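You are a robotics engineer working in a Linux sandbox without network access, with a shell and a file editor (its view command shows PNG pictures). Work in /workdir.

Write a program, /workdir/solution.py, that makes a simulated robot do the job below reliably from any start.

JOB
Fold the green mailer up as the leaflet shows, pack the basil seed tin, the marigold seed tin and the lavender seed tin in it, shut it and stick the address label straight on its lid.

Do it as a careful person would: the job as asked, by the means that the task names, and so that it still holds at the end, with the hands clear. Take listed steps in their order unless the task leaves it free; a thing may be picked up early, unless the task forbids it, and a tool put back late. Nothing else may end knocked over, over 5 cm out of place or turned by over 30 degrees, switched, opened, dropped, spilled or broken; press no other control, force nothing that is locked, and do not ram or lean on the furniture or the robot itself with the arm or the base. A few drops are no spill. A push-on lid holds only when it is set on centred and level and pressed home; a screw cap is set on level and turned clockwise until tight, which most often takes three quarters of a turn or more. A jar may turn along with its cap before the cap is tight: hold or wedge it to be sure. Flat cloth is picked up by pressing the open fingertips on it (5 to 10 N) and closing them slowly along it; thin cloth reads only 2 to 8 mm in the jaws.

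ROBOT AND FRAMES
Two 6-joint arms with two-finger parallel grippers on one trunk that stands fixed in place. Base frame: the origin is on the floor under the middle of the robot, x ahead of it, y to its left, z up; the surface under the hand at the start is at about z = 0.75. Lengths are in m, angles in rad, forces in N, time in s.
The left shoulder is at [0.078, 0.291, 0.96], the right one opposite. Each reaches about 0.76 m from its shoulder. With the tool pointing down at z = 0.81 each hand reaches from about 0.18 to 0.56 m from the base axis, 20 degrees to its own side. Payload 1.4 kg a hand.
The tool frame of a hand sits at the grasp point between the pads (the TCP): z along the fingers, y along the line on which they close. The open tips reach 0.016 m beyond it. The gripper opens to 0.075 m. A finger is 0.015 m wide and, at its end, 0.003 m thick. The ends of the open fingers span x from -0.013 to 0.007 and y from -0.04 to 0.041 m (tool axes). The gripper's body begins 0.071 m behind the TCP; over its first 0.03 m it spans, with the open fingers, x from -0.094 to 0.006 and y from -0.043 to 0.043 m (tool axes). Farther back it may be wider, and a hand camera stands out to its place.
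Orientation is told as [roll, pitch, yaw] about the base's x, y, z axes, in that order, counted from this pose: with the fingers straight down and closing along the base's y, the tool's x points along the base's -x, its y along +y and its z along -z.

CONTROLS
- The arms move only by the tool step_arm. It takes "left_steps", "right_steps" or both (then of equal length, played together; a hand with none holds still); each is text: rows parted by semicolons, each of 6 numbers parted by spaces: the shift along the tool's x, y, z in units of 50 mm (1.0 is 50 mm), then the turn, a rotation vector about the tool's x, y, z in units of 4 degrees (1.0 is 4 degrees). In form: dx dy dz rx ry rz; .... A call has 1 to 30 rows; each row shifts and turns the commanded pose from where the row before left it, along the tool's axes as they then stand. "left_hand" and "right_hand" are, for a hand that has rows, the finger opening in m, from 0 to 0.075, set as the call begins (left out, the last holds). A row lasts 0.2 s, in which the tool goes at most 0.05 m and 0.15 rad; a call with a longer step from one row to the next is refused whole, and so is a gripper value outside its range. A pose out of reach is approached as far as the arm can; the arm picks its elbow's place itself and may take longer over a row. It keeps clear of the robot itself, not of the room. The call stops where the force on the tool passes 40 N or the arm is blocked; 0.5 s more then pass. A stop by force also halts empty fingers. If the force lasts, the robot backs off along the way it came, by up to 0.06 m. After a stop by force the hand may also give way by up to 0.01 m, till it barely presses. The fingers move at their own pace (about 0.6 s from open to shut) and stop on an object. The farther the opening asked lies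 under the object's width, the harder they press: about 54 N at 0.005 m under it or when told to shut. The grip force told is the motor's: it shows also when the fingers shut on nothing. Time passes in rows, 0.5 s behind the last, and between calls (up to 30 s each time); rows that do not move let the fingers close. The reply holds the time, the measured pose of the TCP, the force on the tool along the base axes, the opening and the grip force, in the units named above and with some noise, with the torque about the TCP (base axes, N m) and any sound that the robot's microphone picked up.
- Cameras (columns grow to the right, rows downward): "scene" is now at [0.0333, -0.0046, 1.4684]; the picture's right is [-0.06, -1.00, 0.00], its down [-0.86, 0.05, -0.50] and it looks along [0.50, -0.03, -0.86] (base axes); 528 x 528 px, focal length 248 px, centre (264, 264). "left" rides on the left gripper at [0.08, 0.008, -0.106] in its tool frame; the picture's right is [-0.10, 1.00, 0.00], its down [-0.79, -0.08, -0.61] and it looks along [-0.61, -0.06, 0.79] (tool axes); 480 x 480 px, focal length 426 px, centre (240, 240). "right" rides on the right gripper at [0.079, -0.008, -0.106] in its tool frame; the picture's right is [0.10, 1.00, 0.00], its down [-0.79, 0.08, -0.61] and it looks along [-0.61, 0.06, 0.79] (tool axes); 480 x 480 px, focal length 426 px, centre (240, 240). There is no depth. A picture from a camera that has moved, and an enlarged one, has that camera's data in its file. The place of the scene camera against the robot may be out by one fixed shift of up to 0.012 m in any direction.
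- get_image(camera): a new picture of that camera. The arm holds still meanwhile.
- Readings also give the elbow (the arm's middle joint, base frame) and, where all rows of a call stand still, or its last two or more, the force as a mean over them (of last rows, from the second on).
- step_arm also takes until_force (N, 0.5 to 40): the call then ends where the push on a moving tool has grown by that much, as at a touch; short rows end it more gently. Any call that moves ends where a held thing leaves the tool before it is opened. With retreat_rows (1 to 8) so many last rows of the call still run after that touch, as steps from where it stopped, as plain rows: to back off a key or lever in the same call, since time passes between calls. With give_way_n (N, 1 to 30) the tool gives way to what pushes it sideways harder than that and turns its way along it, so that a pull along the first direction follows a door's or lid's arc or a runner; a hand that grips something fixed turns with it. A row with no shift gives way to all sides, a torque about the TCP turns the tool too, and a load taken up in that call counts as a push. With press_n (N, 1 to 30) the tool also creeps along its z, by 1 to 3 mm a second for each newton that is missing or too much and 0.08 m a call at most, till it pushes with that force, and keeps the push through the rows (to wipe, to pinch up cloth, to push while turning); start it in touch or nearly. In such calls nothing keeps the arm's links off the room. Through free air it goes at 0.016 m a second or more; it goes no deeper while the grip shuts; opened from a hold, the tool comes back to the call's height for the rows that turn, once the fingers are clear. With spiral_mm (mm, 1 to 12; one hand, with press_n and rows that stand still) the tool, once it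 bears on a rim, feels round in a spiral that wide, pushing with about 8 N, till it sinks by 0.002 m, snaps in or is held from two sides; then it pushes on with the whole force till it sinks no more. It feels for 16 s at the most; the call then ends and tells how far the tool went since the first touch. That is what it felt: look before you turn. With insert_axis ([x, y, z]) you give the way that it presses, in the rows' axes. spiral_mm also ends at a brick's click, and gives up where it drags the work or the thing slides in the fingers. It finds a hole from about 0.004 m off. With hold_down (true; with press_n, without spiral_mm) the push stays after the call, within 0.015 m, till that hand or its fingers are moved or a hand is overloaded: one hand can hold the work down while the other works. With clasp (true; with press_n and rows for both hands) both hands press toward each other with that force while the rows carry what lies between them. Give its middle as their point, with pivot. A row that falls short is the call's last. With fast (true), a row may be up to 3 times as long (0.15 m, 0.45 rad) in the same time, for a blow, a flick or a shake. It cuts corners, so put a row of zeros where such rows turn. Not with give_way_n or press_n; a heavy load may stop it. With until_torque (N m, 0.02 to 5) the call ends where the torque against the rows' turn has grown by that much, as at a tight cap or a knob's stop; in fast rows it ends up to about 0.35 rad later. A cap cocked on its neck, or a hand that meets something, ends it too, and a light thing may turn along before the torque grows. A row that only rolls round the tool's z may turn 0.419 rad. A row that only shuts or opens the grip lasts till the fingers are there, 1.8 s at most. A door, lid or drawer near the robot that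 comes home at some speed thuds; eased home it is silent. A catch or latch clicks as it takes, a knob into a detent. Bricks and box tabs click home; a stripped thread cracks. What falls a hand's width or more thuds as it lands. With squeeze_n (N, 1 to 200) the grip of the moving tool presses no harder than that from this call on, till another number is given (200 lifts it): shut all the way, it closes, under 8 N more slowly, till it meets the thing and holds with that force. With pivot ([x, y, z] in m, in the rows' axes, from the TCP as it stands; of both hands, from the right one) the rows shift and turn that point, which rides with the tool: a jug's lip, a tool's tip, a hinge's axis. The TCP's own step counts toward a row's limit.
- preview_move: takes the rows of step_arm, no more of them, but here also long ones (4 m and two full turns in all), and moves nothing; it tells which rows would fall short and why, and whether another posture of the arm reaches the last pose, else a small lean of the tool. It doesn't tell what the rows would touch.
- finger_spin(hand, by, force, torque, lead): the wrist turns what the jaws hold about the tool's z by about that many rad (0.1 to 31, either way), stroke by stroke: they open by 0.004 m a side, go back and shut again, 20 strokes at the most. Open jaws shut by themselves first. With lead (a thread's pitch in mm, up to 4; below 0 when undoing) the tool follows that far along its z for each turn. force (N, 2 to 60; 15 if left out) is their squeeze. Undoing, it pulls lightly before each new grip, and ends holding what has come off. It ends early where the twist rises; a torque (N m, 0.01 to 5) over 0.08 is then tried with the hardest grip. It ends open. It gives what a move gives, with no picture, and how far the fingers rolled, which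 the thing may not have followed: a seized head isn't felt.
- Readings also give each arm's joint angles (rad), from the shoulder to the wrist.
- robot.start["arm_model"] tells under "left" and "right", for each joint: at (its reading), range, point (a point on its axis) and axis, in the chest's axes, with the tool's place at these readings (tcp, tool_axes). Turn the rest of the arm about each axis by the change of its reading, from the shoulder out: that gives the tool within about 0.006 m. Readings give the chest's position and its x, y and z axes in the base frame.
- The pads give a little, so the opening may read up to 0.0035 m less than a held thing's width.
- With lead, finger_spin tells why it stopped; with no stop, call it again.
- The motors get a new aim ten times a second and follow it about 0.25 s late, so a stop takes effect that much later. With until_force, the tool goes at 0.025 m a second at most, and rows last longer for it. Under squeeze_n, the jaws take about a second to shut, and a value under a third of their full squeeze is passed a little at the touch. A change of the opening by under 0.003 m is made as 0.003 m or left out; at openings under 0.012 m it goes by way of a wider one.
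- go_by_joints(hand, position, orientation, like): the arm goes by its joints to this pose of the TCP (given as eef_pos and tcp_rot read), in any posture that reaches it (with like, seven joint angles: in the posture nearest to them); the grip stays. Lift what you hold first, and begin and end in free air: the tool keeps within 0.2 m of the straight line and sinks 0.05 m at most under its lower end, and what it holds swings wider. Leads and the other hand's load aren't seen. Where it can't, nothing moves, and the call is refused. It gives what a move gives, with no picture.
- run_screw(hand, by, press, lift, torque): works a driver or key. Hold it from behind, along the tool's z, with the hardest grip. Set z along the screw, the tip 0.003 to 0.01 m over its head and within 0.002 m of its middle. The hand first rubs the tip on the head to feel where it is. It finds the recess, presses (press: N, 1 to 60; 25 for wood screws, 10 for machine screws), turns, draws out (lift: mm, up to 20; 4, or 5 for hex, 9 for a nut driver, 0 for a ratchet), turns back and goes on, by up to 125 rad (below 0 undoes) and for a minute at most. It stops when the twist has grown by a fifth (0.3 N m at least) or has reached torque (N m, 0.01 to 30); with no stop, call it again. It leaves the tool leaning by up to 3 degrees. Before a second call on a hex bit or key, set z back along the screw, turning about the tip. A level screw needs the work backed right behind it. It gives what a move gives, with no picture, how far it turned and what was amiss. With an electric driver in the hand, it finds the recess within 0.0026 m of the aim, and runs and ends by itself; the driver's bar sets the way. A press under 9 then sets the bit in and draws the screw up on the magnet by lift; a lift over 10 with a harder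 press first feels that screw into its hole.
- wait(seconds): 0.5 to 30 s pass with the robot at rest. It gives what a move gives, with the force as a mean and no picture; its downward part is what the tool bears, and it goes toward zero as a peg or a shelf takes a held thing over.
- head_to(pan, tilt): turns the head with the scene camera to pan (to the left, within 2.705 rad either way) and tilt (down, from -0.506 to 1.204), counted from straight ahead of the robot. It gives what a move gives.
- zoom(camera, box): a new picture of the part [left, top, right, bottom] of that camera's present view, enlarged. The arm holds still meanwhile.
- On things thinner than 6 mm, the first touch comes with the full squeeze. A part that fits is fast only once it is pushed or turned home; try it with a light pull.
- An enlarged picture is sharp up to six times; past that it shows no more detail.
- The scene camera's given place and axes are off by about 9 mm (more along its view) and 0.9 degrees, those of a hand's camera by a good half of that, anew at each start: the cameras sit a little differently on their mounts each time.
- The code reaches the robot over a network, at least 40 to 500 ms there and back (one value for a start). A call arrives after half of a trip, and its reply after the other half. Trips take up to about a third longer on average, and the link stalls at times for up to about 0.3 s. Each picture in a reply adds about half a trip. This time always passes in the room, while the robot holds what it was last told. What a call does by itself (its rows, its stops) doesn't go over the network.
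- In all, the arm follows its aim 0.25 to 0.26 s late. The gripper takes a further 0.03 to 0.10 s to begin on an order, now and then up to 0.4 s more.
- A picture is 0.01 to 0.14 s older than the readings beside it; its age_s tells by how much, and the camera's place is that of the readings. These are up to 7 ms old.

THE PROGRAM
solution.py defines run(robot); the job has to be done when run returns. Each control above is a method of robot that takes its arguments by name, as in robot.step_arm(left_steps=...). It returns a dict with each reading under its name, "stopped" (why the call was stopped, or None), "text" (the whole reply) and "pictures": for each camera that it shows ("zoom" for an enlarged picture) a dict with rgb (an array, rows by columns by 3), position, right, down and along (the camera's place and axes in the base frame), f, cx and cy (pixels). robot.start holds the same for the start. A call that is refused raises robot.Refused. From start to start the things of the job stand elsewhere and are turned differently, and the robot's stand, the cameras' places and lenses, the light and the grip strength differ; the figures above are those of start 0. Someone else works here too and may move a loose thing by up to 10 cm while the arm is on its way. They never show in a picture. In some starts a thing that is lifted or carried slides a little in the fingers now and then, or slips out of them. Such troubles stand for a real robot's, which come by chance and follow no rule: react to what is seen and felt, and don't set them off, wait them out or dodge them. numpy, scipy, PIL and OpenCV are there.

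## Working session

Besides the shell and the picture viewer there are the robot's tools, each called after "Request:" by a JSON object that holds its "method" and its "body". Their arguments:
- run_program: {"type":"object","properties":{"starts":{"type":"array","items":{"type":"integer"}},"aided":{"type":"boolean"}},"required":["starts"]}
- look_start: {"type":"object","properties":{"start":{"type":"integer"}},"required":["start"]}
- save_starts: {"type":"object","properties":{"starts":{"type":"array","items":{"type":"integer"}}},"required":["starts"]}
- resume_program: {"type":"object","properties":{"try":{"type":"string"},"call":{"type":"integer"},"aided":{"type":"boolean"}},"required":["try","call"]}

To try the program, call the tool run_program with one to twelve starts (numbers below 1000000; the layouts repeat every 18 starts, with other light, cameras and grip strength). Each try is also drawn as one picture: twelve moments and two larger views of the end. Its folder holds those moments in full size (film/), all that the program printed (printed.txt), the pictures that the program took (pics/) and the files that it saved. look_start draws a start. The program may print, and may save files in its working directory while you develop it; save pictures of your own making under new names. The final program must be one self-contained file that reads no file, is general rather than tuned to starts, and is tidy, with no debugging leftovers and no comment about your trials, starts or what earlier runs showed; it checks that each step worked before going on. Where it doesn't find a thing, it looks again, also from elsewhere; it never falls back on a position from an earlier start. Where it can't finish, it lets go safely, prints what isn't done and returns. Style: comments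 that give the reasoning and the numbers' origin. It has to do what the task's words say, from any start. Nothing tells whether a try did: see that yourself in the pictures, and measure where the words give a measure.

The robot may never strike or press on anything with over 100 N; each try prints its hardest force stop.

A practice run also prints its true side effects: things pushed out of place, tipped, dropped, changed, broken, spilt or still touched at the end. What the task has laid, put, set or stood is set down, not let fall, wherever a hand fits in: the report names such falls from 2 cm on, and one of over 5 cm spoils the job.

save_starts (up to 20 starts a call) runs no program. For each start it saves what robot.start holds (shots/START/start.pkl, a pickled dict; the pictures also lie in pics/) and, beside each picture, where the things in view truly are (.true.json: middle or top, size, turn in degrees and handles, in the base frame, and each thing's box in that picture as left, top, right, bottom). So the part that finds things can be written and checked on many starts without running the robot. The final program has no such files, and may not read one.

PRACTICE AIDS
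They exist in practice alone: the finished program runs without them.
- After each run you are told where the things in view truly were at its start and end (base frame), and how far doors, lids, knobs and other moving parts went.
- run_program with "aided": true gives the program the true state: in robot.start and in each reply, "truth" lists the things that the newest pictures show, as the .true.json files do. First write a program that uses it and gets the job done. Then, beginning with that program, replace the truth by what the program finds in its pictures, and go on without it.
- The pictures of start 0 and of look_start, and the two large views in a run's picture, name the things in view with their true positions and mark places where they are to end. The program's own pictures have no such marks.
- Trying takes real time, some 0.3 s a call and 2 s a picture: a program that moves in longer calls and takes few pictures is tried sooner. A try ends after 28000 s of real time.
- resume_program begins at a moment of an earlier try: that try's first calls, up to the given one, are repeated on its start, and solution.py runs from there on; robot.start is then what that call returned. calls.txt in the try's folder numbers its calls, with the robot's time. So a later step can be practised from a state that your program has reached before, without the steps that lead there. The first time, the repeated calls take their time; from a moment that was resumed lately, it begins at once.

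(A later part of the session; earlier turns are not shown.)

```bash
cd /workdir && cat src/b_motion.py
```

```text
# ---------------------------------------------------------------- keeping clear

def block(centre, size):
    """An obstacle: centre is a pose or a point."""
    centre = np.asarray(centre, float)
    return inverse(centre if centre.ndim == 2 else shift(*centre)), np.array(size) / 2


def mailer_blocks(frame, angles):
    poses = panel_poses(angles)
    return [block(frame @ poses[name] @ shift(*(p.min(0) + p.max(0)) / 2), np.ptp(p, axis=0) + 2 * Z)
            for name, (_, _, _, p) in PANELS.items()]


# Balls (x, y, z, radius) that fill a finger and the hand, from the fingertips; after the given sizes and
# the hand cameras' pictures. A finger is a wedge: straight on the camera's side, sloping on the other.
FINGER = np.array([(0, 1, -4, 5), (-3, 2, -15, 8), (-11, 3, -28, 13), (-6, 6, -45, 12), (-32, 6, -48, 12),
                   (-8, 11, -66, 15), (-42, 11, -67, 15), (-78, 12, -74, 16)], float)
PALM = np.array([(x, y, -92, 22) for x in (-14, -45, -76) for y in (-26, 0, 26)] +
                [(-44, 0, -128, 31), (-44, 0, -155, 31), (20, 0, -136, 14), (50, 0, -136, 14), (86, 0, -135, 27)], float)


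def hand_balls(width):
    finger = FINGER + (0, width / 2, 0, 0)
    return np.vstack([finger, finger * (1, -1, 1, 1), PALM])


def placed(balls, at):
    return np.c_[apply(at, balls[:, :3]), balls[:, 3]]


def arm_balls(arm, q, width):
    """Balls that fill the hand, the wrist and forearm, and the upper arm with the shoulder."""
    tcp, p, axes = arm.chain(arm.true_joints(q))
    wrist = p[4] + axes[4] * ((p[5] - p[4]) @ axes[4])
    fore = [wrist + np.outer([-20, 18, 55], axes[4]), p[3] + np.outer([-20, 20], axes[3]), np.linspace(p[2], p[3], 7)]
    upper = [np.linspace(p[1], p[2], 5)[:-1], p[0] - np.outer([0, 45], Z)]
    return placed(hand_balls(width), tcp @ TIP), np.c_[np.vstack(fore), np.full(12, 38)], np.c_[np.vstack(upper), np.full(6, 50)]


def apart(a, b):
    return (cdist(a[:, :3], b[:, :3]) - a[:, 3:] - b[:, 3]).min()


class Obstacles:
    def __init__(self, blocks, balls=np.array([[0, 0, 0, 0.0]])):
        self.frames, self.halves = np.array([b[0] for b in blocks]), np.array([b[1] for b in blocks])
        self.balls = balls

    def distance(self, centres, radii=0):
        """From the blocks to a set of balls, or to each of a stack of sets."""
        least = np.inf
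        for frame, half in zip(self.frames, self.halves):
            beyond = np.abs(apply(frame, centres)) - half
            outside = np.sqrt((np.maximum(beyond, 0) ** 2).sum(-1))
            least = np.minimum(least, (outside + np.minimum(beyond.max(-1), 0) - radii).min(-1))
        return least

    def clearance(self, arm, q, width):
        hand, fore, upper = arm_balls(arm, q, width)
        moving = np.vstack([hand, fore])
        return min(self.distance(moving[:, :3], moving[:, 3]), apart(self.balls, moving), apart(upper, np.vstack([hand, self.balls])))


def find_route(arm, start, goal, width, obstacles):
    """Joint-space corners from start to goal that keep clear; grows a tree from either end."""
    def clearance(q):
        return obstacles.clearance(arm, q, width)

    ends = [(q, clearance(q)) for q in (start, goal)]

    def free(a, b):
        for q in np.linspace(a, b, 2 + int(np.abs(b - a) @ LEVER / 14))[1:]:
            # 22 mm on the way, less only next to an end that is itself closer to something
            need = min([22] + [c - 2 + .05 * np.abs(q - end) @ LEVER for end, c in ends])
            if clearance(q) < need or not arm.regular(q):
                return False
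        return True

    if free(start, goal):
        return [goal]
    random, trees = np.random.default_rng(0), ([[start]], [[goal]])
    for attempt in range(400):
        via = start + (goal - start) * random.choice([0, .5, 1]) + random.normal(size=6) * min(.15 + attempt / 150, .6)
        via = np.clip(via, arm.range[:, 0] + .1, arm.range[:, 1] - .1)
        if not arm.regular(via) or clearance(via) < 22:
            continue
        ways = [min(tree, key=lambda way: np.abs(way[-1] - via) @ LEVER) for tree in trees]
        joined = [free(way[-1], via) for way in ways]
        if all(joined):
            corners, route = ways[0] + [via] + ways[1][::-1], [start]
            while len(corners) > 1:
                far = next(i for i in range(len(corners) - 1, 0, -1) if i == 1 or free(corners[0], corners[i]))
                corners = corners[far:]
                route.append(corners[0])
            return route[1:]
        for tree, way, ok in zip(trees, ways, joined):
            if ok:
                tree.append(way + [via])
    raise Trouble(f"no clear way for the {arm.name} hand")


# ---------------------------------------------------------------- choosing a place on the table

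def card_points(angles):
    poses = panel_poses(angles)
    points = np.vstack([apply(poses[name], np.vstack([p, (p + np.roll(p, 1, 0)) / 2])) for name, (_, _, _, p) in PANELS.items()])
    return points[np.unique(np.round(points / 25), axis=0, return_index=True)[1]]


def grid(*axes):
    return np.stack(np.meshgrid(*axes), -1).reshape(-1, len(axes))


class Placer:
    """Rates places (x, y, yaw) of the mailer for a step. The step lists its needs: for each telling
    moment {side: (pose in the box frame, opening)}. A rating of 1 is ample room, 0 is none."""

    def __init__(self, arms, things, edge):
        self.arms, self.things, self.edge = arms, Obstacles(things), edge

    def on_table(self, frames, card):
        supported = apply(frames, [(x, y, 0) for x in (-35, 35) for y in (-20, 50)])[..., 0].min(-1) - self.edge
        return np.minimum(1 + supported / 15, self.things.distance(apply(frames, card)) / 20)

    def bounds(self, places, needs, card):
        """Ratings without the forearms; quick, for many places at once."""
        frames, rating = box_frame(*places.T), np.ones(len(places))
        poses = [(side, *need[side]) for need in needs for side in need]
        for side, tip, _ in poses:
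            left = rating > -.3
            rating[left] = np.minimum(rating[left], self.arms[side].closed_form(frames[left] @ tip)[1] / .3)
        left = rating > -.3
        rating[left] = np.minimum(rating[left], self.on_table(frames[left], card))
        for side, tip, width in poses:
            left, balls = rating > -.3, hand_balls(width)
            rating[left] = np.minimum(rating[left], self.things.distance(apply(frames[left] @ tip, balls[:, :3]), balls[:, 3]) / 25)
        return rating

    def forearms(self, place, needs):
        rating = 1
        for need in needs:
            arms = []
            for side, (tip, width) in need.items():
                arm = self.arms[side]
                hand, fore, upper = arm_balls(arm, arm.closed_form(box_frame(*place) @ tip)[0] - arm.offset, width)
                room = min(self.things.distance(fore[:, :3], fore[:, 3]), apart(upper, hand), (fore[:, 2] - fore[:, 3]).min() - TABLE_Z)
                rating = min(rating, room / 25)
                arms.append((hand, fore))
            if len(arms) == 2:
                rating = min(rating, apart(arms[0][1], np.vstack(arms[1])) / 20, apart(arms[0][0], arms[1][1]) / 20)
        return rating

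    def rate(self, place, needs, card):
        return min(self.bounds(np.array([place]), needs, card)[0], self.forearms(place, needs))

    def best(self, near, needs, card):
        """The best place and its rating; of equally good ones, the nearest."""
        best, top, rated = near, -np.inf, -1
        coarse = grid(np.arange(self.edge + 20, 520, 14), np.arange(-300, 170, 16), np.arange(-96, 61, 6))
        for fine in (False, True):
            places = best + grid(*np.outer([4, 5, 2], np.arange(-3, 4))) if fine else coarse
            cost = np.hypot(*(places - near)[:, :2].T) / 1500 + np.abs(places - near)[:, 2] / 400
            bounds = self.bounds(places, needs, card)
            for k in np.argsort(cost - bounds)[:150]:
                if bounds[k] - cost[k] <= top:
                    break
                rating = min(bounds[k], self.forearms(places[k], needs))
                if rating - cost[k] > top:
                    best, top, rated = places[k], rating - cost[k], rating
        return best, rated

    def way(self, start, goal, grips, card):
        """Places that lead round the other things toward goal, as far as one of the grips reaches, and that grip."""
        vias = (start + goal) / 2 + grid(*np.outer([25, 25, (goal - start)[2] / 10], np.arange(-4, 5)))
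        f = np.linspace(0, 1, 13)[:, None, None]
        ways = np.swapaxes((1 - f) ** 2 * start + 2 * f * (1 - f) * (2 * vias - (start + goal) / 2) + f ** 2 * goal, 0, 1)
        lack = 1 - np.minimum(self.on_table(box_frame(*ways.reshape(-1, 3).T), card), 1).reshape(len(ways), -1)
        length = np.linalg.norm(np.diff(ways, axis=1) * [1, 1, 2], axis=2).sum(1)
        way = ways[np.argmin((lack ** 2).sum(1) + length / 300)]

        def reach(grip):
            ratings = self.bounds(way, [grip], card[:1])
            for k in range(0, 13, 3):
                ratings[k] = min(ratings[k], self.forearms(way[k], [grip])) if ratings[:k + 1].min() > 0 else 0
            ratings = np.minimum.accumulate(ratings)
            count = (ratings > .2).sum()
            return count, ratings[count - 1]

        (count, _), grip = max(((reach(grip), grip) for grip in grips), key=lambda option: option[0])
        if count < 2:
            raise Trouble("the mailer can't be moved from where it lies")
        return way[:count], grip


# ---------------------------------------------------------------- moving

def between(a, b, step, twist):
    """Poses after a up to b, at most step mm and twist degrees apart."""
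    distance, angle = gap(a, b)
    n = max(1, int(np.ceil(max(distance / step, angle / twist))))
    return [blend(a, b, k / n) for k in range(1, n + 1)]


class Hand:
    """One arm's readings and orders. Its soft, sticky joints are aimed beyond where they are to go:
    by the slack, by what the wanted push bends them, and by a trim learnt from the readings."""

    def __init__(self, start, side):
        self.arm, self.side, self.name = Arm(start, side), side, NAME[side]
        self.read(start)
        self.start_anew()

    def read(self, reply):
        turned = Rotation.from_euler("xyz", reply[self.name + "_tcp_rot"]).as_matrix() @ DOWN
        self.tcp = pose(turned, np.array(reply[self.name + "_eef_pos"]) * 1000)
        # The pose is given with more digits than the joints.
        self.q = self.arm.refine(self.tcp @ TIP, np.array(reply[self.name + "_joint angles"])[JOINTS])
        self.width = reply[self.name + "_gripper_width"] * 1000
        self.force = np.array(reply[self.name + "_ft_force"])

    def start_anew(self):
        """After a stop, the robot counts rows from where the hand is."""
        self.aim, self.goal, self.target = self.tcp, self.q, self.q
        self.lead, self.trim, self.push = np.zeros(6), np.zeros(6), np.zeros(3)

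    @property
    def tip(self):
        return self.arm.tip(self.q)

    @property
    def wanted(self):
        return self.arm.tip(self.goal)

    @property
    def lag(self):
        return self.wanted[:3, 3] - self.tip[:3, 3]

    def aims(self, goals, push, trim):
        """TCP aims for a run of joint goals; push and trim fade to their new values over five rows."""
        aims = []
        for k, goal in enumerate(goals, 1):
            f = min(1, k / min(5, len(goals)))
            force = self.push + f * (push - self.push)
            target = goal + self.trim + f * (trim - self.trim) + force @ self.arm.jacobian(goal)[0][:3] / STIFFNESS
            self.lead = np.clip(self.lead + 8 * (target - self.target), -SLACK, SLACK)
            self.target = target
            aims.append(self.arm.chain(target + self.lead)[0])
        self.goal, self.push, self.trim = goals[-1], push, trim
        return aims

    def row(self, aim):
        step, self.aim = inverse(self.aim) @ aim, aim
        return " ".join(f"{v:.5f}" for v in np.r_[step[:3, 3] / 50, np.degrees(log_rot(step[:3, :3])) / 4])

    def corrected_trim(self, limit, free=None):
        """The trim that takes up what the hand lacks (but not along free), pushing with limit N at most."""
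        j, _ = self.arm.jacobian(self.q)
        error = j @ (self.goal - self.q)
        if free is not None:
            error[:3] -= free * (error[:3] @ free)
        trim = self.trim + .8 * np.linalg.solve(j, error)
        force = np.linalg.solve(j.T, STIFFNESS * trim)[:3]
        return trim * min(1, limit / (np.linalg.norm(force) + 1e-9))


class Body:
    """Moves of one or both hands. Poses are those of the fingertips, in the base frame."""

    def __init__(self, robot):
        self.robot = robot
        self.hands = {side: Hand(robot.start, side) for side in (RIGHT, LEFT)}

    def call(self, control, **arguments):
        reply = getattr(self.robot, control)(**arguments)
        for hand in self.hands.values():
            hand.read(reply)
        return reply

    def play(self, goals, widths={}, pushes={}, trims={}, **options):
        """Plays lists of joint goals, a row each. Pushes stay until changed, trims end unless given."""
        count = max(map(len, goals.values()))
        aims = {}
        for side, run in goals.items():
            hand = self.hands[side]
            aims[side] = [hand.aim] + hand.aims(run + run[-1:] * (count - len(run)),
                                                np.array(pushes.get(side, hand.push), float), trims.get(side, np.zeros(6)))
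        rows = {side: [] for side in goals}
        for k in range(count):
            # A row may be 50 mm and 8.6 degrees long.
            parts = max(len(between(*run[k:k + 2], 48, 8.3)) for run in aims.values())
            for side, run in aims.items():
                rows[side] += [self.hands[side].row(blend(*run[k:k + 2], (i + 1) / parts)) for i in range(parts)]
        options.update({NAME[side] + "_hand": width / 1000 for side, width in widths.items()})
        for first in range(0, max(map(len, rows.values())), 30):
            reply = self.call("step_arm", **options, **{NAME[s] + "_steps": ";".join(r[first:first + 30]) for s, r in rows.items()})
            if reply["stopped"]:
                for side in goals:
                    self.hands[side].start_anew()
                raise Trouble(f"a move was stopped: {reply['stopped']}")
        return reply

    def joint_goals(self, paths, step):
        """Straight legs through each hand's poses; both hands take each leg in the same time."""
        paths = {side: [self.hands[side].wanted] + (p if isinstance(p, list) else [p]) for side, p in paths.items()}
        goals = {side: [] for side in paths}
        for k in range(max(map(len, paths.values())) - 1):
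            legs = {side: (p + p[-1:] * (k + 1))[k:k + 2] for side, p in paths.items()}
            n = max(len(between(*leg, step, min(step * .4, 7))) for leg in legs.values())
            for side, leg in legs.items():
                goals[side] += [self.hands[side].arm.solve(blend(*leg, (i + 1) / n)) for i in range(n)]
        return goals

    def move(self, paths, step=12, widths={}, pushes={}, keep=False):
        """step is the way per row of 0.2 s; keep retains the trims."""
        goals = {side: run + run[-1:] for side, run in self.joint_goals(paths, step).items()}
        return self.play(goals, widths, pushes, {side: self.hands[side].trim * keep for side in paths})

    def follow(self, paths, limit, step=8, rows=2, free=None, widths={}, pushes={}):
        """Moves against a resistance: a few rows at a time, each time making up for the lag."""
        goals = self.joint_goals(paths, step)
        for first in range(0, max(map(len, goals.values())), rows):
            self.play({side: run[first:first + rows] for side, run in goals.items()}, {} if first else widths, pushes,
                      {side: self.hands[side].corrected_trim(limit, free) for side in paths})

    def settle(self, side, limit=4, within=1.2, rounds=3, free=None):
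        hand = self.hands[side]
        for _ in range(rounds):
            lag = hand.lag if free is None else hand.lag - free * (hand.lag @ free)
            if np.linalg.norm(lag) < within:
                break
            self.play({side: [hand.goal] * 2}, trims={side: hand.corrected_trim(limit, free)})

    def press(self, side, force, rows=5):
        hand = self.hands[side]
        return self.play({side: [hand.goal] * rows}, pushes={side: force}, trims={side: hand.trim})

    def grip(self, side, width, squeeze=200):
        hand = self.hands[side]
        return self.play({side: [hand.goal] * (6 if squeeze < 200 else 3)}, {side: width}, trims={side: hand.trim}, squeeze_n=squeeze)

    def obstacles(self, side, blocks):
        other = self.hands[-side]
        return Obstacles(blocks, np.vstack(arm_balls(other.arm, other.q, other.width)))

    def travel(self, side, goal, blocks, width=None):
        """Through free air to a pose or to joint angles, round the blocks and the other arm."""
        hand = self.hands[side]
        goal = hand.arm.solve(goal) if np.ndim(goal) == 2 else np.array(goal, float)
        route = find_route(hand.arm, hand.goal, goal, max(hand.width, width or 0), self.obstacles(side, blocks))
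        goals = []
        for a, b in zip([hand.goal] + route, route):
            fine = np.linspace(a, b, 40)
            tcps = [hand.arm.chain(q)[0] for q in fine]
            # Rows of 35 mm or 7 degrees, and no joint faster than 0.12 rad a row.
            rows = np.cumsum([0] + [max(*(gap(s, t) / np.array([35, 7])), np.abs(fine[1] - a).max() / .12, 1e-6)
                                    for s, t in zip(tcps, tcps[1:])])
            goals += [a + (b - a) * f for f in np.interp(np.linspace(0, rows[-1], int(rows[-1]) + 2), rows, np.linspace(0, 1, 40))]
        self.play({side: goals + [goal]}, {} if width is None else {side: width}, {side: np.zeros(3)})
        if np.abs(hand.q - goal).max() > .08:
            # The robot has cut a row short and counts on from elsewhere; an absolute order sets that right.
            tcp = hand.arm.chain(goal)[0]
            self.call("go_by_joints", hand=hand.name, position=list(tcp[:3, 3] / 1000), like=list(np.insert(goal, 2, 0)),
                      orientation=list(Rotation.from_matrix(tcp[:3, :3] @ DOWN).as_euler("xyz")))
            hand.aim, hand.lead = tcp, np.zeros(6)
            if np.abs(hand.q - goal).max() > .08:
                raise Trouble(f"the {hand.name} hand did not get where it was sent")
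```

```bash
cd /workdir && ls runs | tail -5; ls runs/048*
```

```text
044_start3
045_start3
046_start3
047_start3
048_start3
calls.txt
film
film.png
m0.png
pics
printed.txt
solution.py
sq.pkl
```

```bash
cd /workdir && cat src/d_moves.py && cat src/e_job.py
```

```text
# ---------------------------------------------------------------- the hands' poses, in the box frame

def lean(right, back):
    """Direction from the fingertips to the wrist of a hand that leans by so many degrees."""
    return unit([np.tan(np.radians(right)), np.tan(np.radians(back)), 1])


def back_off(distance):
    return shift(0, 0, -distance)


def touching(point, back, camera, finger=None, width=0):
    """Pose that has at point the camera-side corner of the fingertip which lies toward finger."""
    axes = hand_pose((0, 0, 0), back, camera)
    across = 0 if finger is None else np.sign(axes[:3, 1] @ finger) * width / 2
    return shift(*(point - apply(axes, (6, across, 0)))) @ axes


def along(keys, parts):
    keys = np.array(keys, float)
    return [a + (b - a) * f for a, b in zip(keys, keys[1:]) for f in np.linspace(0, 1, parts + 1)[1:]]


def floor_hold(side, x=30, y=0, back=0):
    """Fingertips on the floor; the hand leans out over its own side wall to leave room for the other."""
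    return touching(np.array([side * x, y, 2]), lean(side * 36, back), side * X)


def drag_grips():
    """Shut fingers of both hands on the flat blank, far enough apart to turn it."""
    spots = [(55, 0), (110, -30), (110, 30), (165, 0), (55, 150)]
    holds = {side: [touching(np.array([side * x, y, 2]), lean(side * out, -back), unit([side, -toward, 0]))
                    for x, y in spots for out, back, toward in ((25, 0, 0), (10, 20, 1))] for side in (RIGHT, LEFT)}
    return [{RIGHT: (right, 0), LEFT: (left, 0)} for right in holds[RIGHT] for left in holds[LEFT]
            if min(right[0, 3] - left[0, 3], apart(placed(hand_balls(0), right), placed(hand_balls(0), left)) * 4) > 150]


def wall_grips(angle):
    """Pinches on the front wall, beside its thumb notch."""
    wall = panel_poses({"front": angle})["front"]
    return [{side: (wall @ hand_pose((x, -FLOOR_Y - 25, MID), (sin(out), -cos(out), 0), camera * X), 30)}
            for side in (RIGHT, LEFT) for camera in (1, -1) for x in (-35, 35) for out in (-15 * camera, 15 * camera, 35 * camera)]


class Edge:
    """The free edge of a flat flap. A fingertip is too blunt to get under it. So one finger presses on
    the card behind the crease, the other squeezes against the edge and lifts it by friction as the
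    hand tilts; the crease keeps enough of that bend for a fingertip."""
    UNDER = 40

    def __init__(self, point, outward, span, camera, camera_lean):
        self.point, self.outward, self.span, self.camera = np.array(point, float), outward, span, camera
        self.upright = Z + camera * np.tan(np.radians(camera_lean))

    def pry(self, tilt):
        # Turned by 4 degrees so that the fingertip's lowest corner meets the edge first.
        heel = self.point - self.span * self.outward + 2 * Z
        flat = touching(heel, self.upright, self.camera, -self.outward, self.span + 6)
        return turn(cross(self.outward, Z), tilt, heel) @ turn(cross(self.outward, self.camera), 4, heel) @ flat

    def lift(self, inward, z, slope=30):
        back = self.upright + self.outward * np.tan(np.radians(slope))
        return touching(self.point - inward * self.outward + z * Z, back, self.camera, self.outward, self.UNDER)


FRONT_EDGE = Edge((-72, -103, 0), -Y, 62, -X, 28)
HOLD_FOR_FRONT = floor_hold(RIGHT, 48, 20)
# The back wall is folded with the lid pointing to the right: the robot is then toward +x.
TUCK_EDGE = Edge((0, 253.3, 0), Y, 62, X, 10)
HOLD_FOR_BACK = touching(np.array([0, -13, 2]), lean(12, -13), X)


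def side_edge(side):
    return Edge((side * 188.5, -22, 0), side * X, 46, -Y, 14)


def front_arc(angle):
    radius = np.interp(angle, [10, 60], [45, 38])
    return FRONT_EDGE.lift(WALL - radius * cos(angle), 1 + radius * sin(angle))


def lid_grasp(back, lid, x=-15, y=TUCK_Y - 11):
    """The jaws reach over the tuck onto the lid and hold both as one flat piece."""
    return panel_poses({"back": back, "lid": lid})["lid"] @ hand_pose((x, y, MID), (sin(9), cos(9), 0), X)


def ear_push(side, wall, angle, wall_angle):
    """Shut fingers on the outside of an ear of the "front" or "back" wall. A push high up would tip the
    wall inward and jam the ear on the card below it, so the tips begin low and rise. Later they sink
    again, and their drag keeps the wall from being pushed outward."""
    out, end = np.interp(angle, [20, 80], [41, 34]), -1 if wall == "front" else 1
    ear = panel_poses({wall: wall_angle, (wall + " ear", side): angle})[wall + " ear", side]
    x, y, _ = apply(ear, (side * (EAR_X + out), end * (FLOOR_Y + 14), -5))
    at = x, y, np.interp(angle, [0, 55, 150], [11, 25, 15])
    if wall == "front":
        return hand_pose(at, lean(side * 42, np.interp(angle, [10, 150], [-18, 7])), side * X)
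    # Held sideways, the hand clears the lid's wing.
    return hand_pose(at, lean(side * np.interp(angle, [40, 120], [42, 28]), np.interp(angle, [10, 150], [4, -33])), -Y)


def roll_pose(side, outer, roll, width, off=0):
    """The finger nearer the box leads the inner wall, which is rolled by so many degrees against the outer
    wall. The fingertip doesn't slip, so its place sets both angles. At first the rim lies on the finger's
    back, 7 above the tip; once the inner wall is past upright, the tip lies on it 7 from the rim."""
    top = np.interp(roll, [0, 25, 180], [0, 4, 90])
    inner = panel_poses({("outer", side): outer, ("top", side): top, ("inner", side): roll - top})["inner", side]
    if outer + roll < 99:
        tip = apply(inner, (side * 188.5, -6, 0)) + (side * (3.5 + off), 0, -6)
    else:
        tip = apply(inner, (side * 181.5, -6, 0)) + (side * np.interp(outer + roll, [130, 220], [2.5, 0]), 0, 0)
    return touching(tip, lean(0, -15), -Y, -side * X, width)


# ---------------------------------------------------------------- the job

class Worker(Body):
    """Moves in the box frame. frame and angles are the mailer as it was last seen."""

    def blocks(self):
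        return self.room + mailer_blocks(self.frame, self.angles)

    def go(self, side, goal, width=None):
        self.travel(side, self.frame @ goal, self.blocks(), width)

    def to(self, side, *goals, **options):
        self.move({side: [self.frame @ goal for goal in goals]}, **options)

    def force_to(self, side, goals, limit, **options):
        self.follow({side: [self.frame @ goal for goal in goals]}, limit, **options)

    def at(self, side):
        return inverse(self.frame) @ self.hands[side].wanted

    def reach(self, side, goal):
        """Along the fingers to a pose close to something: the last of the way slowly."""
        self.to(side, goal @ back_off(12))
        self.settle(side, rounds=2)
        self.to(side, goal, step=4, keep=True)

    def lift_off(self, side, height=70):
        self.press(side, 0 * Z, rows=3)
        self.to(side, shift(0, 0, height) @ self.at(side))

    def park(self, *sides):
        for side in sides:
            self.travel(side, hand_pose((290, -side * 300, 960), lean(-17, 0), -X), self.blocks())

    def set_down(self, side, goal, width, force, above=65):
        """Puts the fingertips on the card and presses."""
        self.go(side, shift(0, 0, above) @ goal, width)
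        self.to(side, shift(0, 0, 7) @ goal)
        self.settle(side)
        self.to(side, goal, step=4, keep=True)
        self.press(side, -force * Z)

    def place_for(self, needs):
        """Brings the mailer to where both arms can do the next step."""
        for _ in range(6):
            placer = Placer({side: hand.arm for side, hand in self.hands.items()}, self.room[1:], self.edge)
            card, now = card_points(self.angles), place_of(self.frame)
            goal, rating = placer.best(now, needs, card)
            print('place', now.round(), '%.2f' % placer.rate(now, needs, card), goal.round(), '%.2f' % rating)  #D
            if placer.rate(now, needs, card) > max(.6 * rating, .15):
                return
            grips = wall_grips(self.angles["front"]) if self.angles["front"] > 60 else drag_grips()
            way, grip = placer.way(now, goal, grips, card)
            (self.carry if len(grip) == 1 else self.drag)(box_frame(*way.T), grip)
            self.look()
        raise Trouble("the mailer could not be brought within reach")

    def slide(self, frames, grip):
        self.follow({side: [frame @ tip for frame in frames[1:]] for side, (tip, _) in grip.items()}, 6, step=12, rows=5, free=Z)
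        for side in grip:
            self.settle(side, 6, within=2, free=Z)
        self.frame = frames[-1]
        log(self, 'slid', *grip)  #D

    def drag(self, frames, grip):
        for side, (tip, width) in grip.items():
            self.set_down(side, tip, width, 5, above=40)
        self.slide(frames, grip)
        for side in grip:
            self.lift_off(side, 40)
        self.park(*grip)

    def carry(self, frames, grip):
        (side, (tip, width)), = grip.items()
        self.go(side, tip @ back_off(50), width)
        self.to(side, tip)
        self.settle(side)
        self.grip(side, 0)
        log(self, 'pinched', side)  #D
        # Lifted a little, the blank slides on its far end and nothing digs in.
        self.slide(frames, {side: (shift(0, 0, 4) @ tip, 0)})
        self.to(side, tip, keep=True)
        self.grip(side, width)
        self.to(side, tip @ back_off(50))
        self.park(side)

    def pry(self, side, edge, tilt=28):
        """The finger with the greater load stays put, and that has to be the heel. If the jaws close
        too far, the way the hand was drawn tells which finger slid and so how to lean it next time."""
        hand, first = self.hands[side], 0
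        for _ in range(4):
            self.set_down(side, edge.pry(first), edge.span + 6, 25, above=30)
            before = hand.tip[:3, 3]
            self.grip(side, 0, squeeze=9)
            drawn = (hand.tip[:3, 3] - before) @ self.frame[:3, :3] @ edge.outward
            log(self, 'squeezed %.1f' % drawn, side)  #D
            if hand.width > edge.span - 12:
                self.to(side, *[edge.pry(first + a) for a in (1, 2, 3, 4, 5, 6, 8, tilt)], step=4, keep=True)
                self.call("wait", seconds=3)
            log(self, 'pried', side)  #D
            caught = hand.width > edge.span - 16
            self.grip(side, edge.span + 12)
            self.lift_off(side, 25)
            log(self, 'pry rest', side)  #D
            if caught:
                return
            first += 2 if drawn > 2 else -2
        raise Trouble("the edge of a flap could not be pried up")

    def get_under(self, side, edge, slope=30):
        """Feels for the table beside the pried edge, then slides a fingertip just above it under the edge."""
        self.to(side, edge.lift(-9, 25, slope), widths={side: edge.UNDER})
        self.to(side, edge.lift(-9, 6, slope))
        self.settle(side)
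        self.to(side, edge.lift(-9, -2, slope), step=4, keep=True)
        z = float(np.clip(-self.hands[side].lag[2], -1, 6))
        log(self, 'touch z=%.1f' % z, side)  #D
        self.to(side, edge.lift(-9, z, slope), keep=True)
        self.force_to(side, [edge.lift(4, z, slope)], 4, step=4, free=Z)
        self.settle(side, free=Z)
        log(self, 'under', side)  #D


class Job(Worker):
    def fold_front(self):
        edge = FRONT_EDGE
        poses = (edge.pry(28), 62), (edge.pry(0), 68), (edge.lift(-9, 0), 40), (front_arc(90), 40), (front_arc(145), 40)
        self.place_for([{RIGHT: (HOLD_FOR_FRONT, 20), LEFT: worker} for worker in poses])
        self.set_down(RIGHT, HOLD_FOR_FRONT, 20, 20)
        self.pry(LEFT, edge)
        self.get_under(LEFT, edge)
        self.force_to(LEFT, [front_arc(a) for a in np.linspace(10, 142, 27)], 12)
        self.settle(LEFT, 12)
        snap(self, 'set', LEFT, RIGHT)  #D
        self.call("wait", seconds=10)
        self.to(LEFT, *[front_arc(a) for a in range(130, 69, -10)])
        self.to(LEFT, shift(0, -10, 50) @ self.at(LEFT))
        self.lift_off(RIGHT)
        self.park(LEFT, RIGHT)
        self.look()

    def fold_back(self):
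        edge = TUCK_EDGE
        poses = (edge.pry(28), 62), (edge.pry(0), 68), (edge.lift(-9, 0, 35), 40), (lid_grasp(30, 22), 40), (lid_grasp(150, -82), 2)
        self.place_for([{LEFT: (HOLD_FOR_BACK, 0), RIGHT: worker} for worker in poses])
        save(self, 'sb')  #D
        self.set_down(LEFT, HOLD_FOR_BACK, 0, 18)
        self.pry(RIGHT, edge)
        self.get_under(RIGHT, edge, 35)

        def lifted(back, deep, width=40):
            rim = apply(panel_poses({"back": back, "lid": .72 * back, "tuck": 9})["tuck"], edge.point)
            tip = edge.lift(edge.point[1] - rim[1], rim[2], 35)
            return tip @ shift(0, np.sign(tip[1, 1]) * (40 - width) / 2, deep)

        self.force_to(RIGHT, [lifted(a, 8) for a in (3, 8, 14, 20, 26)], 4, step=12, rows=3)
        snap(self, 'lifted', RIGHT, LEFT, at=(0, 120, 60))  #D
        self.to(RIGHT, lifted(26, 58), step=8)
        self.settle(RIGHT)
        snap(self, 'deep', RIGHT, at=(0, 120, 60))  #D
        self.to(RIGHT, lifted(26, 58, 10), widths={RIGHT: 12}, step=6)
        self.grip(RIGHT, 0)
        snap(self, 'pinched', RIGHT, at=(0, 120, 60))  #D
        # Pulled straight, back wall and lid tell how far from the floor's crease the jaws hold.
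        x = self.at(RIGHT)[0, 3]
        self.force_to(RIGHT, [lid_grasp(60, 0, x)], 6, step=10)
        self.press(RIGHT, self.frame[:3, :3] @ (0, 3, 5))
        held = inverse(self.frame) @ self.hands[RIGHT].tip
        y = FLOOR_Y + np.hypot(held[1, 3] - FLOOR_Y, held[2, 3] - MID)
        print('felt', x, y, (inverse(self.frame @ panel_poses(true_state(self.robot)[1])['lid']) @ self.hands[RIGHT].tip)[:3, 3].round(1))  #D
        self.press(RIGHT, 0 * Z, rows=2)

        def holding(*keys):
            return [lid_grasp(back, lid, x, y) for back, lid in along(keys, 6)]

        keys = [(60, 0), (110, -48), (152, -83)]
        self.force_to(RIGHT, holding(*keys), 12, step=10)
        self.settle(RIGHT, 12)
        log(self, 'set', RIGHT, LEFT)  #D
        self.call("wait", seconds=10)
        self.to(RIGHT, *holding(keys[-1], (86, -38)))
        log(self, 'back', RIGHT)  #D
        self.grip(RIGHT, 40)
        self.to(RIGHT, self.at(RIGHT) @ back_off(75))
        self.angles.update(back=86, lid=-38)
        self.lift_off(LEFT)
        self.park(RIGHT, LEFT)
        self.look()

    def fold_ear(self, side, wall):
        def sweep(first, last):
            return [ear_push(side, wall, a, self.angles[wall]) for a in np.linspace(first, last, 2 + int(abs(last - first) / 10))]

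        holder, poses = floor_hold(-side), sweep(min(self.angles[wall + " ear", side], 60) - 21, 155)
        self.place_for([{-side: (holder, 30), side: (tip, 0)} for tip in (poses[0] @ back_off(65), *poses[::6], poses[-1])])
        self.set_down(-side, holder, 30, 12)
        self.go(side, poses[0] @ back_off(65), 0)
        self.reach(side, poses[0])
        log(self, 'behind', side)  #D
        self.force_to(side, poses[1:], 6, rows=3)
        self.settle(side, 6)
        log(self, 'ear', side)  #D
        self.call("wait", seconds=10)
        self.to(side, *[shift(0, 0, 13 - tip[2, 3]) @ tip for tip in sweep(145, 65)])
        self.to(side, self.at(side) @ back_off(55))
        self.angles[wall + " ear", side] = 88
        self.lift_off(-side)
        self.park(side, -side)
        self.look()

    def fold_side(self, side):
        edge, holder = side_edge(side), floor_hold(-side)
        stages = [(20, [(0, 9), (0, 50)]), (20, [(0, 50), (2, 88)]), (20, [(2, 88), (45, 92)]), (40, [(45, 92), (70, 94)]), (58, [(70, 94), (88, 100)]),
                  (46, [(88, 100), (90, 118)]), (36, [(90, 118), (90, 134)]), (26, [(90, 134), (90, 150)]), (16, [(90, 150), (90, 166)])]
        poses = [(edge.pry(28), 52), (edge.pry(0), 52), (roll_pose(side, 0, 9, 20, 10), 20)] + [(roll_pose(side, *keys[1], w), w) for w, keys in stages[1::2]]
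        self.place_for([{-side: (holder, 30), side: worker} for worker in poses])
        self.set_down(-side, holder, 30, 18)
        self.pry(side, edge)
        beside = roll_pose(side, 0, 9, 20, 9)
        self.to(side, shift(0, 0, 25) @ beside, widths={side: 20})
        self.to(side, shift(0, 0, 6) @ beside)
        self.settle(side)
        self.to(side, shift(0, 0, -5) @ beside, step=4, keep=True)
        z = float(np.clip(-3 - self.hands[side].lag[2], -3, 3))
        log(self, 'touch z=%.1f' % z, side)  #D
        self.to(side, shift(0, 0, z) @ beside, keep=True)
        self.force_to(side, [shift(0, 0, z) @ roll_pose(side, 0, 9, 20)], 4, step=4, free=Z)
        self.press(side, -4 * side * self.frame[:3, 0])
        log(self, 'at rim', side)  #D
        for width, keys in stages:
            self.force_to(side, [roll_pose(side, *key, width) for key in along(keys, 5)], 8, widths={side: width}, pushes={side: 0 * Z} if keys[0][1] > 40 else {})
            snap(self, 'r%d,%d' % keys[1], side, at=(side * 90, 0, 30), half=120)  #D
        self.to(side, roll_pose(side, 90, 180, 7), widths={side: 7}, keep=True)
        snap(self, 'r180', side, at=(side * 90, 0, 30), half=120)  #D
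        self.grip(side, 0)
        snap(self, 'squeezed', side, -side, at=(side * 90, 0, 30), half=120)  #D
        save(self, 'sq')  #D
        self.grip(side, 30)
        self.lift_off(side)
        self.lift_off(-side)
        self.angles.update({("outer", side): 90, ("top", side): 90, ("inner", side): 90})
        self.park(side, -side)
        self.look()
```

```bash
cd /workdir && cat dev/aid.py dev/x0.py dev/y1.py dev/mk.sh dev/off.py; cat runs/048_start3/printed.txt | tail -40
```

```text
# ================= dev only: truth, snapshots, save/resume
import pickle,os,time
np.set_printoptions(suppress=True,linewidth=200)
CAL3={1:([7.4,.1,11.9,14.3,28.7,-34.7],[0,.5,-4.8,16.5,-2.4,0]),-1:([-20.1,34.1,-45.8,78.8,-6.5,-24.6],[0,-1,1.6,16.2,7.1,0])}
TN={'front wall':'front','back wall':'back','lid':'lid','tuck flap':'tuck'}
for _s in(1,-1):
    for _a,_b in(('front ear','front ear'),('back ear','back ear'),('outer wall','outer'),('wall top','top'),('inner wall','inner'),('lid wing','wing')): TN[NAME[_s]+' '+_a]=(_b,_s)
def short(k): return k if isinstance(k,str) else 'RL'[k[1]<0]+''.join(w[0] for w in k[0].split())
class Count:
    def __init__(s,rb,n): s.rb=rb; s.n=n; s.start=rb.start; s.truth={}; s.last=rb.start; s.note(rb.start)
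    def note(s,r):
        s.last=r if 't' in r else s.last
        for t in r.get('truth',[]): s.truth[t['name']]=t
        for l in r.get('text','').split('\n'):
            if s.n and l.strip() and not l.startswith(('t:','left_','right_','chest','head pan','zoom','truth','left joints','right joints','stops so far')) and 'of its own' not in l and 'joints allow' not in l: print('   SAYS',s.n,l[:260])
    def __getattr__(s,k):
        f=getattr(s.rb,k)
        def g(**kw):
            s.n+=1; r=f(**kw); s.note(r); return r
        return g
def dump(o):
    if isinstance(o,Count): return None
    if isinstance(o,dict): return {k:dump(v) for k,v in o.items()}
    if isinstance(o,list): return [dump(v) for v in o]
    if type(o).__name__ in globals() and hasattr(o,'__dict__'): return ('OBJ',type(o).__name__,dump(o.__dict__))
    return o
def undump(o,rb):
    if isinstance(o,dict): return {k:(rb if k=='robot' else undump(v,rb)) for k,v in o.items()}
    if isinstance(o,list): return [undump(v,rb) for v in o]
    if isinstance(o,tuple) and len(o)==3 and isinstance(o[0],str) and o[0]=='OBJ':
        c=globals()[o[1]]; x=c.__new__(c); x.__dict__.update(undump(o[2],rb)); return x
    return o
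def save(job,name):
    pickle.dump((dump(job),job.robot.n,job.robot.truth),open(name+'.pkl','wb')); print('SAVED',name,'call',job.robot.n,'t=%.0f'%job.robot.last.get('t',0))
def load(robot,path):
    d,n,tr=pickle.load(open('/workdir/runs/'+path+'.pkl','rb')); rb=Count(robot,n); rb.truth={**tr,**rb.truth}; return undump(d,rb)
def true_state(rb):
    m=rb.truth['green mailer']
    return box_frame(m['centre'][0]*1000,m['centre'][1]*1000,m['yaw']+90),{TN[n[13:]]:t['now'] for n,t in rb.truth.items() if 'now' in t and n[13:] in TN}
SHOTS=[]; LASTA={}
def shot(pic,tag):
    im=cv2.resize(pic['rgb'][...,::-1].copy(),(400,400),interpolation=cv2.INTER_AREA); cv2.putText(im,str(tag),(3,14),0,.5,(0,255,255),1); SHOTS.append(im)
    for p in range(0,len(SHOTS),12):
        S=SHOTS[p:p+12]; S=S+[S[0]*0]*(-len(S)%4)
        if p+12>=len(SHOTS): cv2.imwrite('m%d.png'%(p//12),np.vstack([np.hstack(S[i:i+4]) for i in range(0,len(S),4)]))
def log(job,tag,*sides):
    o='%s'%tag; Bi=inverse(job.frame); m=job.robot.truth['green mailer']
    for s in sides:
        h=job.hands[s]; o+=' %s p=%s lag=%s rot=%.0f F=%s w=%.1f'%(h.name[0].upper(),np.round(apply(Bi,h.tip[:3,3])).astype(int),np.round(Bi[:3,:3]@h.lag).astype(int),gap(h.tip,h.wanted)[1],np.round(Bi[:3,:3]@h.force).astype(int),h.width)
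    print(o,'|',' '.join('%s=%.0f'%(short(k),v) for k,v in true_state(job.robot)[1].items() if abs(v-LASTA.get(k,0))>1.5 or (tag=='look' and abs(v)>1.5)),'| box',np.round(apply(Bi,np.array(m['centre'])*1000)).astype(int),'yaw %.0f tilt %s'%(m['yaw']+90,m['tilt'])); LASTA.update({k:v for k,v in true_state(job.robot)[1].items() if abs(v-LASTA.get(k,0))>1.5})
def snap(job,tag,*sides,at=(0,20,40),half=170):
    c=job.scene; d=apply(job.frame,at)/1000-c['position']; z=d@c['along']; u=c['cx']+c['f']*d@c['right']/z; v=c['cy']+c['f']*d@c['down']/z; w=max(44,half/1000*c['f']/z)
    r=job.robot.zoom(camera='scene',box=[int(u-w),int(v-w),int(u+w),int(v+w)]); shot(r['pictures']['zoom'],tag); log(job,tag,*sides)
def handsnap(job,side,tag): shot(job.robot.get_image(camera=NAME[side])['pictures'][NAME[side]],tag)
def room_of(L):
    e=L['edge']; tx,ty=L['tray']; lx,ly=L['label']
    return [block((e+500,0,700),(1000,3000,100)),block((tx,ty,770),(176,176,42)),block((lx+24,ly,787),(145,120,76)),block((e+480,0,900),(140,1000,400)),block((-30,0,700),(90,90,1400)),block((50,0,825),(240,850,80))]
frame_of=place_of
def best_frame(j,needs,card,near,show=True):
    P=Placer({s:j.hands[s].arm for s in(1,-1)},j.room[1:],j.edge); p,j.score=P.best(place_of(near),needs,card)
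    if show: print('   frame',np.round(p),'score %.2f'%j.score)
    return box_frame(*p)
def front_needs():
    e=FRONT_EDGE; H={RIGHT:(HOLD_FOR_FRONT,20)}
    return [{**H,LEFT:(T,w)} for T,w in((e.pry(26),62),(e.pry(0),68),(e.lift(-8,0),40),(front_arc(90),40),(front_arc(145),40))]
def back_needs():
    e=TUCK_EDGE; H={LEFT:(HOLD_FOR_BACK,0)}
    return [{**H,RIGHT:(T,w)} for T,w in((e.pry(28),62),(e.pry(0),68),(e.lift(-8,0,35),40),(lid_grasp(30,22),40),(lid_grasp(150,-82),2))]
def ear_needs(s):
    H={-s:(floor_hold(-s),40)}
    return [{**H,s:(ear_push(s,e,a),0)} for e in(-1,1) for a in(-20,80,155)]
def side_needs(s):
    H={-s:(floor_hold(-s),40)}; e=side_edge(s)
    return [{**H,s:(T,w)} for T,w in((e.pry(26),62),(e.pry(0),68),(e.lift(-8,0),40),(e.lift(100,80),40),(roll_pose(s,135,62,60),60),(roll_pose(s,45,62,60),60),(roll_pose(s,78,12,10),10))]
class Exp(Job):
    def __init__(s,robot):
        Body.__init__(s,Count(robot,0)); s.scene={k:v for k,v in robot.start['pictures']['scene'].items() if k!='rgb'}
        for sd,h in s.hands.items(): h.arm.offset,h.arm.sag=[np.array(v)/1000 for v in CAL3[sd]]
        s.frame,s.angles=true_state(s.robot); s.edge=309
        s.room=room_of(dict(edge=309,tray=(514,238),label=(524,-420)))
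    def look(s,tag='look',*sides,**kw):
        snap(s,tag,*sides,half=230,at=(0,50,40)); s.frame,s.angles=true_state(s.robot); s.angles={**{k:0 for k in PANELS},**s.angles}
def run(robot):
    j=load(robot,'046_start3/s3')
    j.fold_side(RIGHT)
#!/bin/bash
cd /workdir; cat src/a_geo.py src/b_motion.py src/d_moves.py src/e_job.py dev/aid.py dev/x0.py "$@" > solution.py; python3 -m py_compile solution.py
# offline helpers: library + layouts
import pickle,json,itertools
exec(''.join(open('/workdir/'+f).read() for f in('src/a_geo.py','src/b_motion.py','src/d_moves.py','src/e_job.py','dev/x0.py')))
import sys; sys.path.insert(0,'/workdir/dev')
from chk import LAY,arm_parts,box_parts,env_parts,dist,draw,hand_parts,HN
_st=pickle.load(open('/workdir/shots/3/start.pkl','rb'))
ARMS={s:Arm(_st,s) for s in(1,-1)}
np.set_printoptions(precision=2,suppress=True,linewidth=200)
class FJ:
    def __init__(s,k):
        L=LAY[k]; s.room=room_of(L); s.edge=L['edge']; s.frame=box_frame(*L['box']); s.hands={sd:type('H',(),dict(arm=ARMS[sd])) for sd in(1,-1)}
def survey(variants,card,lays=range(18),n=2000):
    for k in lays:
        j=FJ(k); o=[]
        for needs in variants:
            F=best_frame(j,needs,card,j.frame,show=False); o.append('%5.2f %-18s'%(j.score,np.round(frame_of(F)).astype(int)))
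        print('%2d e=%d'%(k,j.edge),' | '.join(o),flush=True)
def hp(side,T,w): return {n:apply(T,v) for n,v in zip(HN,hand_parts(w,side))}
TABLE={'table':np.array([(x,y,z) for x in(-900,900) for y in(-900,900) for z in(-50,0)],float)}
def check(need,angles,skip=(),lift=np.eye(4)):
    B={k:v for k,v in box_parts(lift,angles).items() if not any(str(x)==k for x in skip)}; H={s:hp(s,*need[s]) for s in need}; o=''
    for s in H: o+=' %s: box %s low %.0f'%(NAME[s][0],dist(H[s],B),min(v[:,2].min() for k,v in H[s].items() if k[0]!='f'))
    if len(H)==2: o+=' hands %s'%(dist(H[1],H[-1]),)
    print(o)
place [380. -92.  -7.] 1.00 [381 -92  -6] 1.00
squeezed -0.0 R p=[172 -26  -3] lag=[-3  8  6] rot=2 F=[ 1  0 26] w=51.5 | Rfe=92 Rbe=96 Lfe=88 Lbe=98 front=82 back=63 lid=-42 tuck=5 | box [0 2 1] yaw -7 tilt 0
pried R p=[162 -19  12] lag=[3 1 4] rot=2 F=[ 2  0 29] w=50.8 | Ri=25 Rt=4 | box [0 2 1] yaw -7 tilt 0
pry rest R p=[169 -23  37] lag=[-4  5  3] rot=1 F=[ 0  0 -1] w=57.6 | Ri=9 Rt=1 | box [0 2 1] yaw -7 tilt 0
touch z=-0.4 R p=[211  -2   1] lag=[ 0  1 -3] rot=0 F=[ 1 -1  6] w=19.8 |  | box [0 2 1] yaw -7 tilt 0
at rim R p=[203   2   5] lag=[-1 -2 -2] rot=1 F=[ 6 -1  0] w=19.1 |  | box [0 2 1] yaw -7 tilt 0
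r0,50 R p=[184   3  38] lag=[ 1 -3 -4] rot=1 F=[ 5 -1  4] w=19.1 | Ri=43 Rt=11 | box [0 2 1] yaw -7 tilt 0
r2,88 R p=[150  -5  48] lag=[4 5 1] rot=1 F=[ 1 -1  2] w=19.8 | Ri=85 Ro=2 | box [0 2 1] yaw -7 tilt 0
r45,92 R p=[103  -1  70] lag=[1 1 1] rot=1 F=[ 1 -2  0] w=19.8 | Ri=46 Rt=-1 | box [0 2 1] yaw -7 tilt 0
r70,94 R p=[83  0 66] lag=[ 1 -1  0] rot=0 F=[ 0 -1  1] w=39.6 |  | box [0 2 1] yaw -7 tilt 0
r88,100 R p=[74 -2 50] lag=[-1  2  1] rot=0 F=[ 1 -1  1] w=57.6 |  | box [0 2 1] yaw -7 tilt 0
r90,118 R p=[68  0 36] lag=[1 0 0] rot=0 F=[0 0 0] w=45.7 |  | box [0 2 1] yaw -7 tilt 0
r90,134 R p=[67  3 29] lag=[ 2 -4 -2] rot=1 F=[-1  2  2] w=35.6 | front=86 | box [0 2 1] yaw -7 tilt 0
r90,150 R p=[68  5 23] lag=[ 5 -6 -5] rot=1 F=[-2  2  8] w=25.6 | front=91 | box [0 2 1] yaw -7 tilt 0
r90,166 R p=[67  5 21] lag=[11 -6 -7] rot=2 F=[-4 -2 17] w=15.1 | Rfe=101 Rbe=103 | box [0 2 1] yaw -7 tilt 0
r180 R p=[69  5 20] lag=[15 -5 -8] rot=3 F=[-4 -1 15] w=6.1 | Rfe=103 Rbe=106 back=65 | box [0 2 1] yaw -7 tilt 0
squeezed R p=[ 90 -15   2] lag=[-7 15  9] rot=3 F=[-2  0  6] w=0.0 L p=[-27  -7   1] lag=[2 7 4] rot=1 F=[ 1  1 22] w=29.9 | Rfe=54 Rbe=96 front=89 | box [0 2 1] yaw -7 tilt 0
SAVED sq call 377 t=666
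look | Ri=46 Rfe=61 Rbe=96 Lfe=88 Lbe=98 front=82 back=65 lid=-42 tuck=5 | box [0 2 1] yaw -7 tilt 0
```

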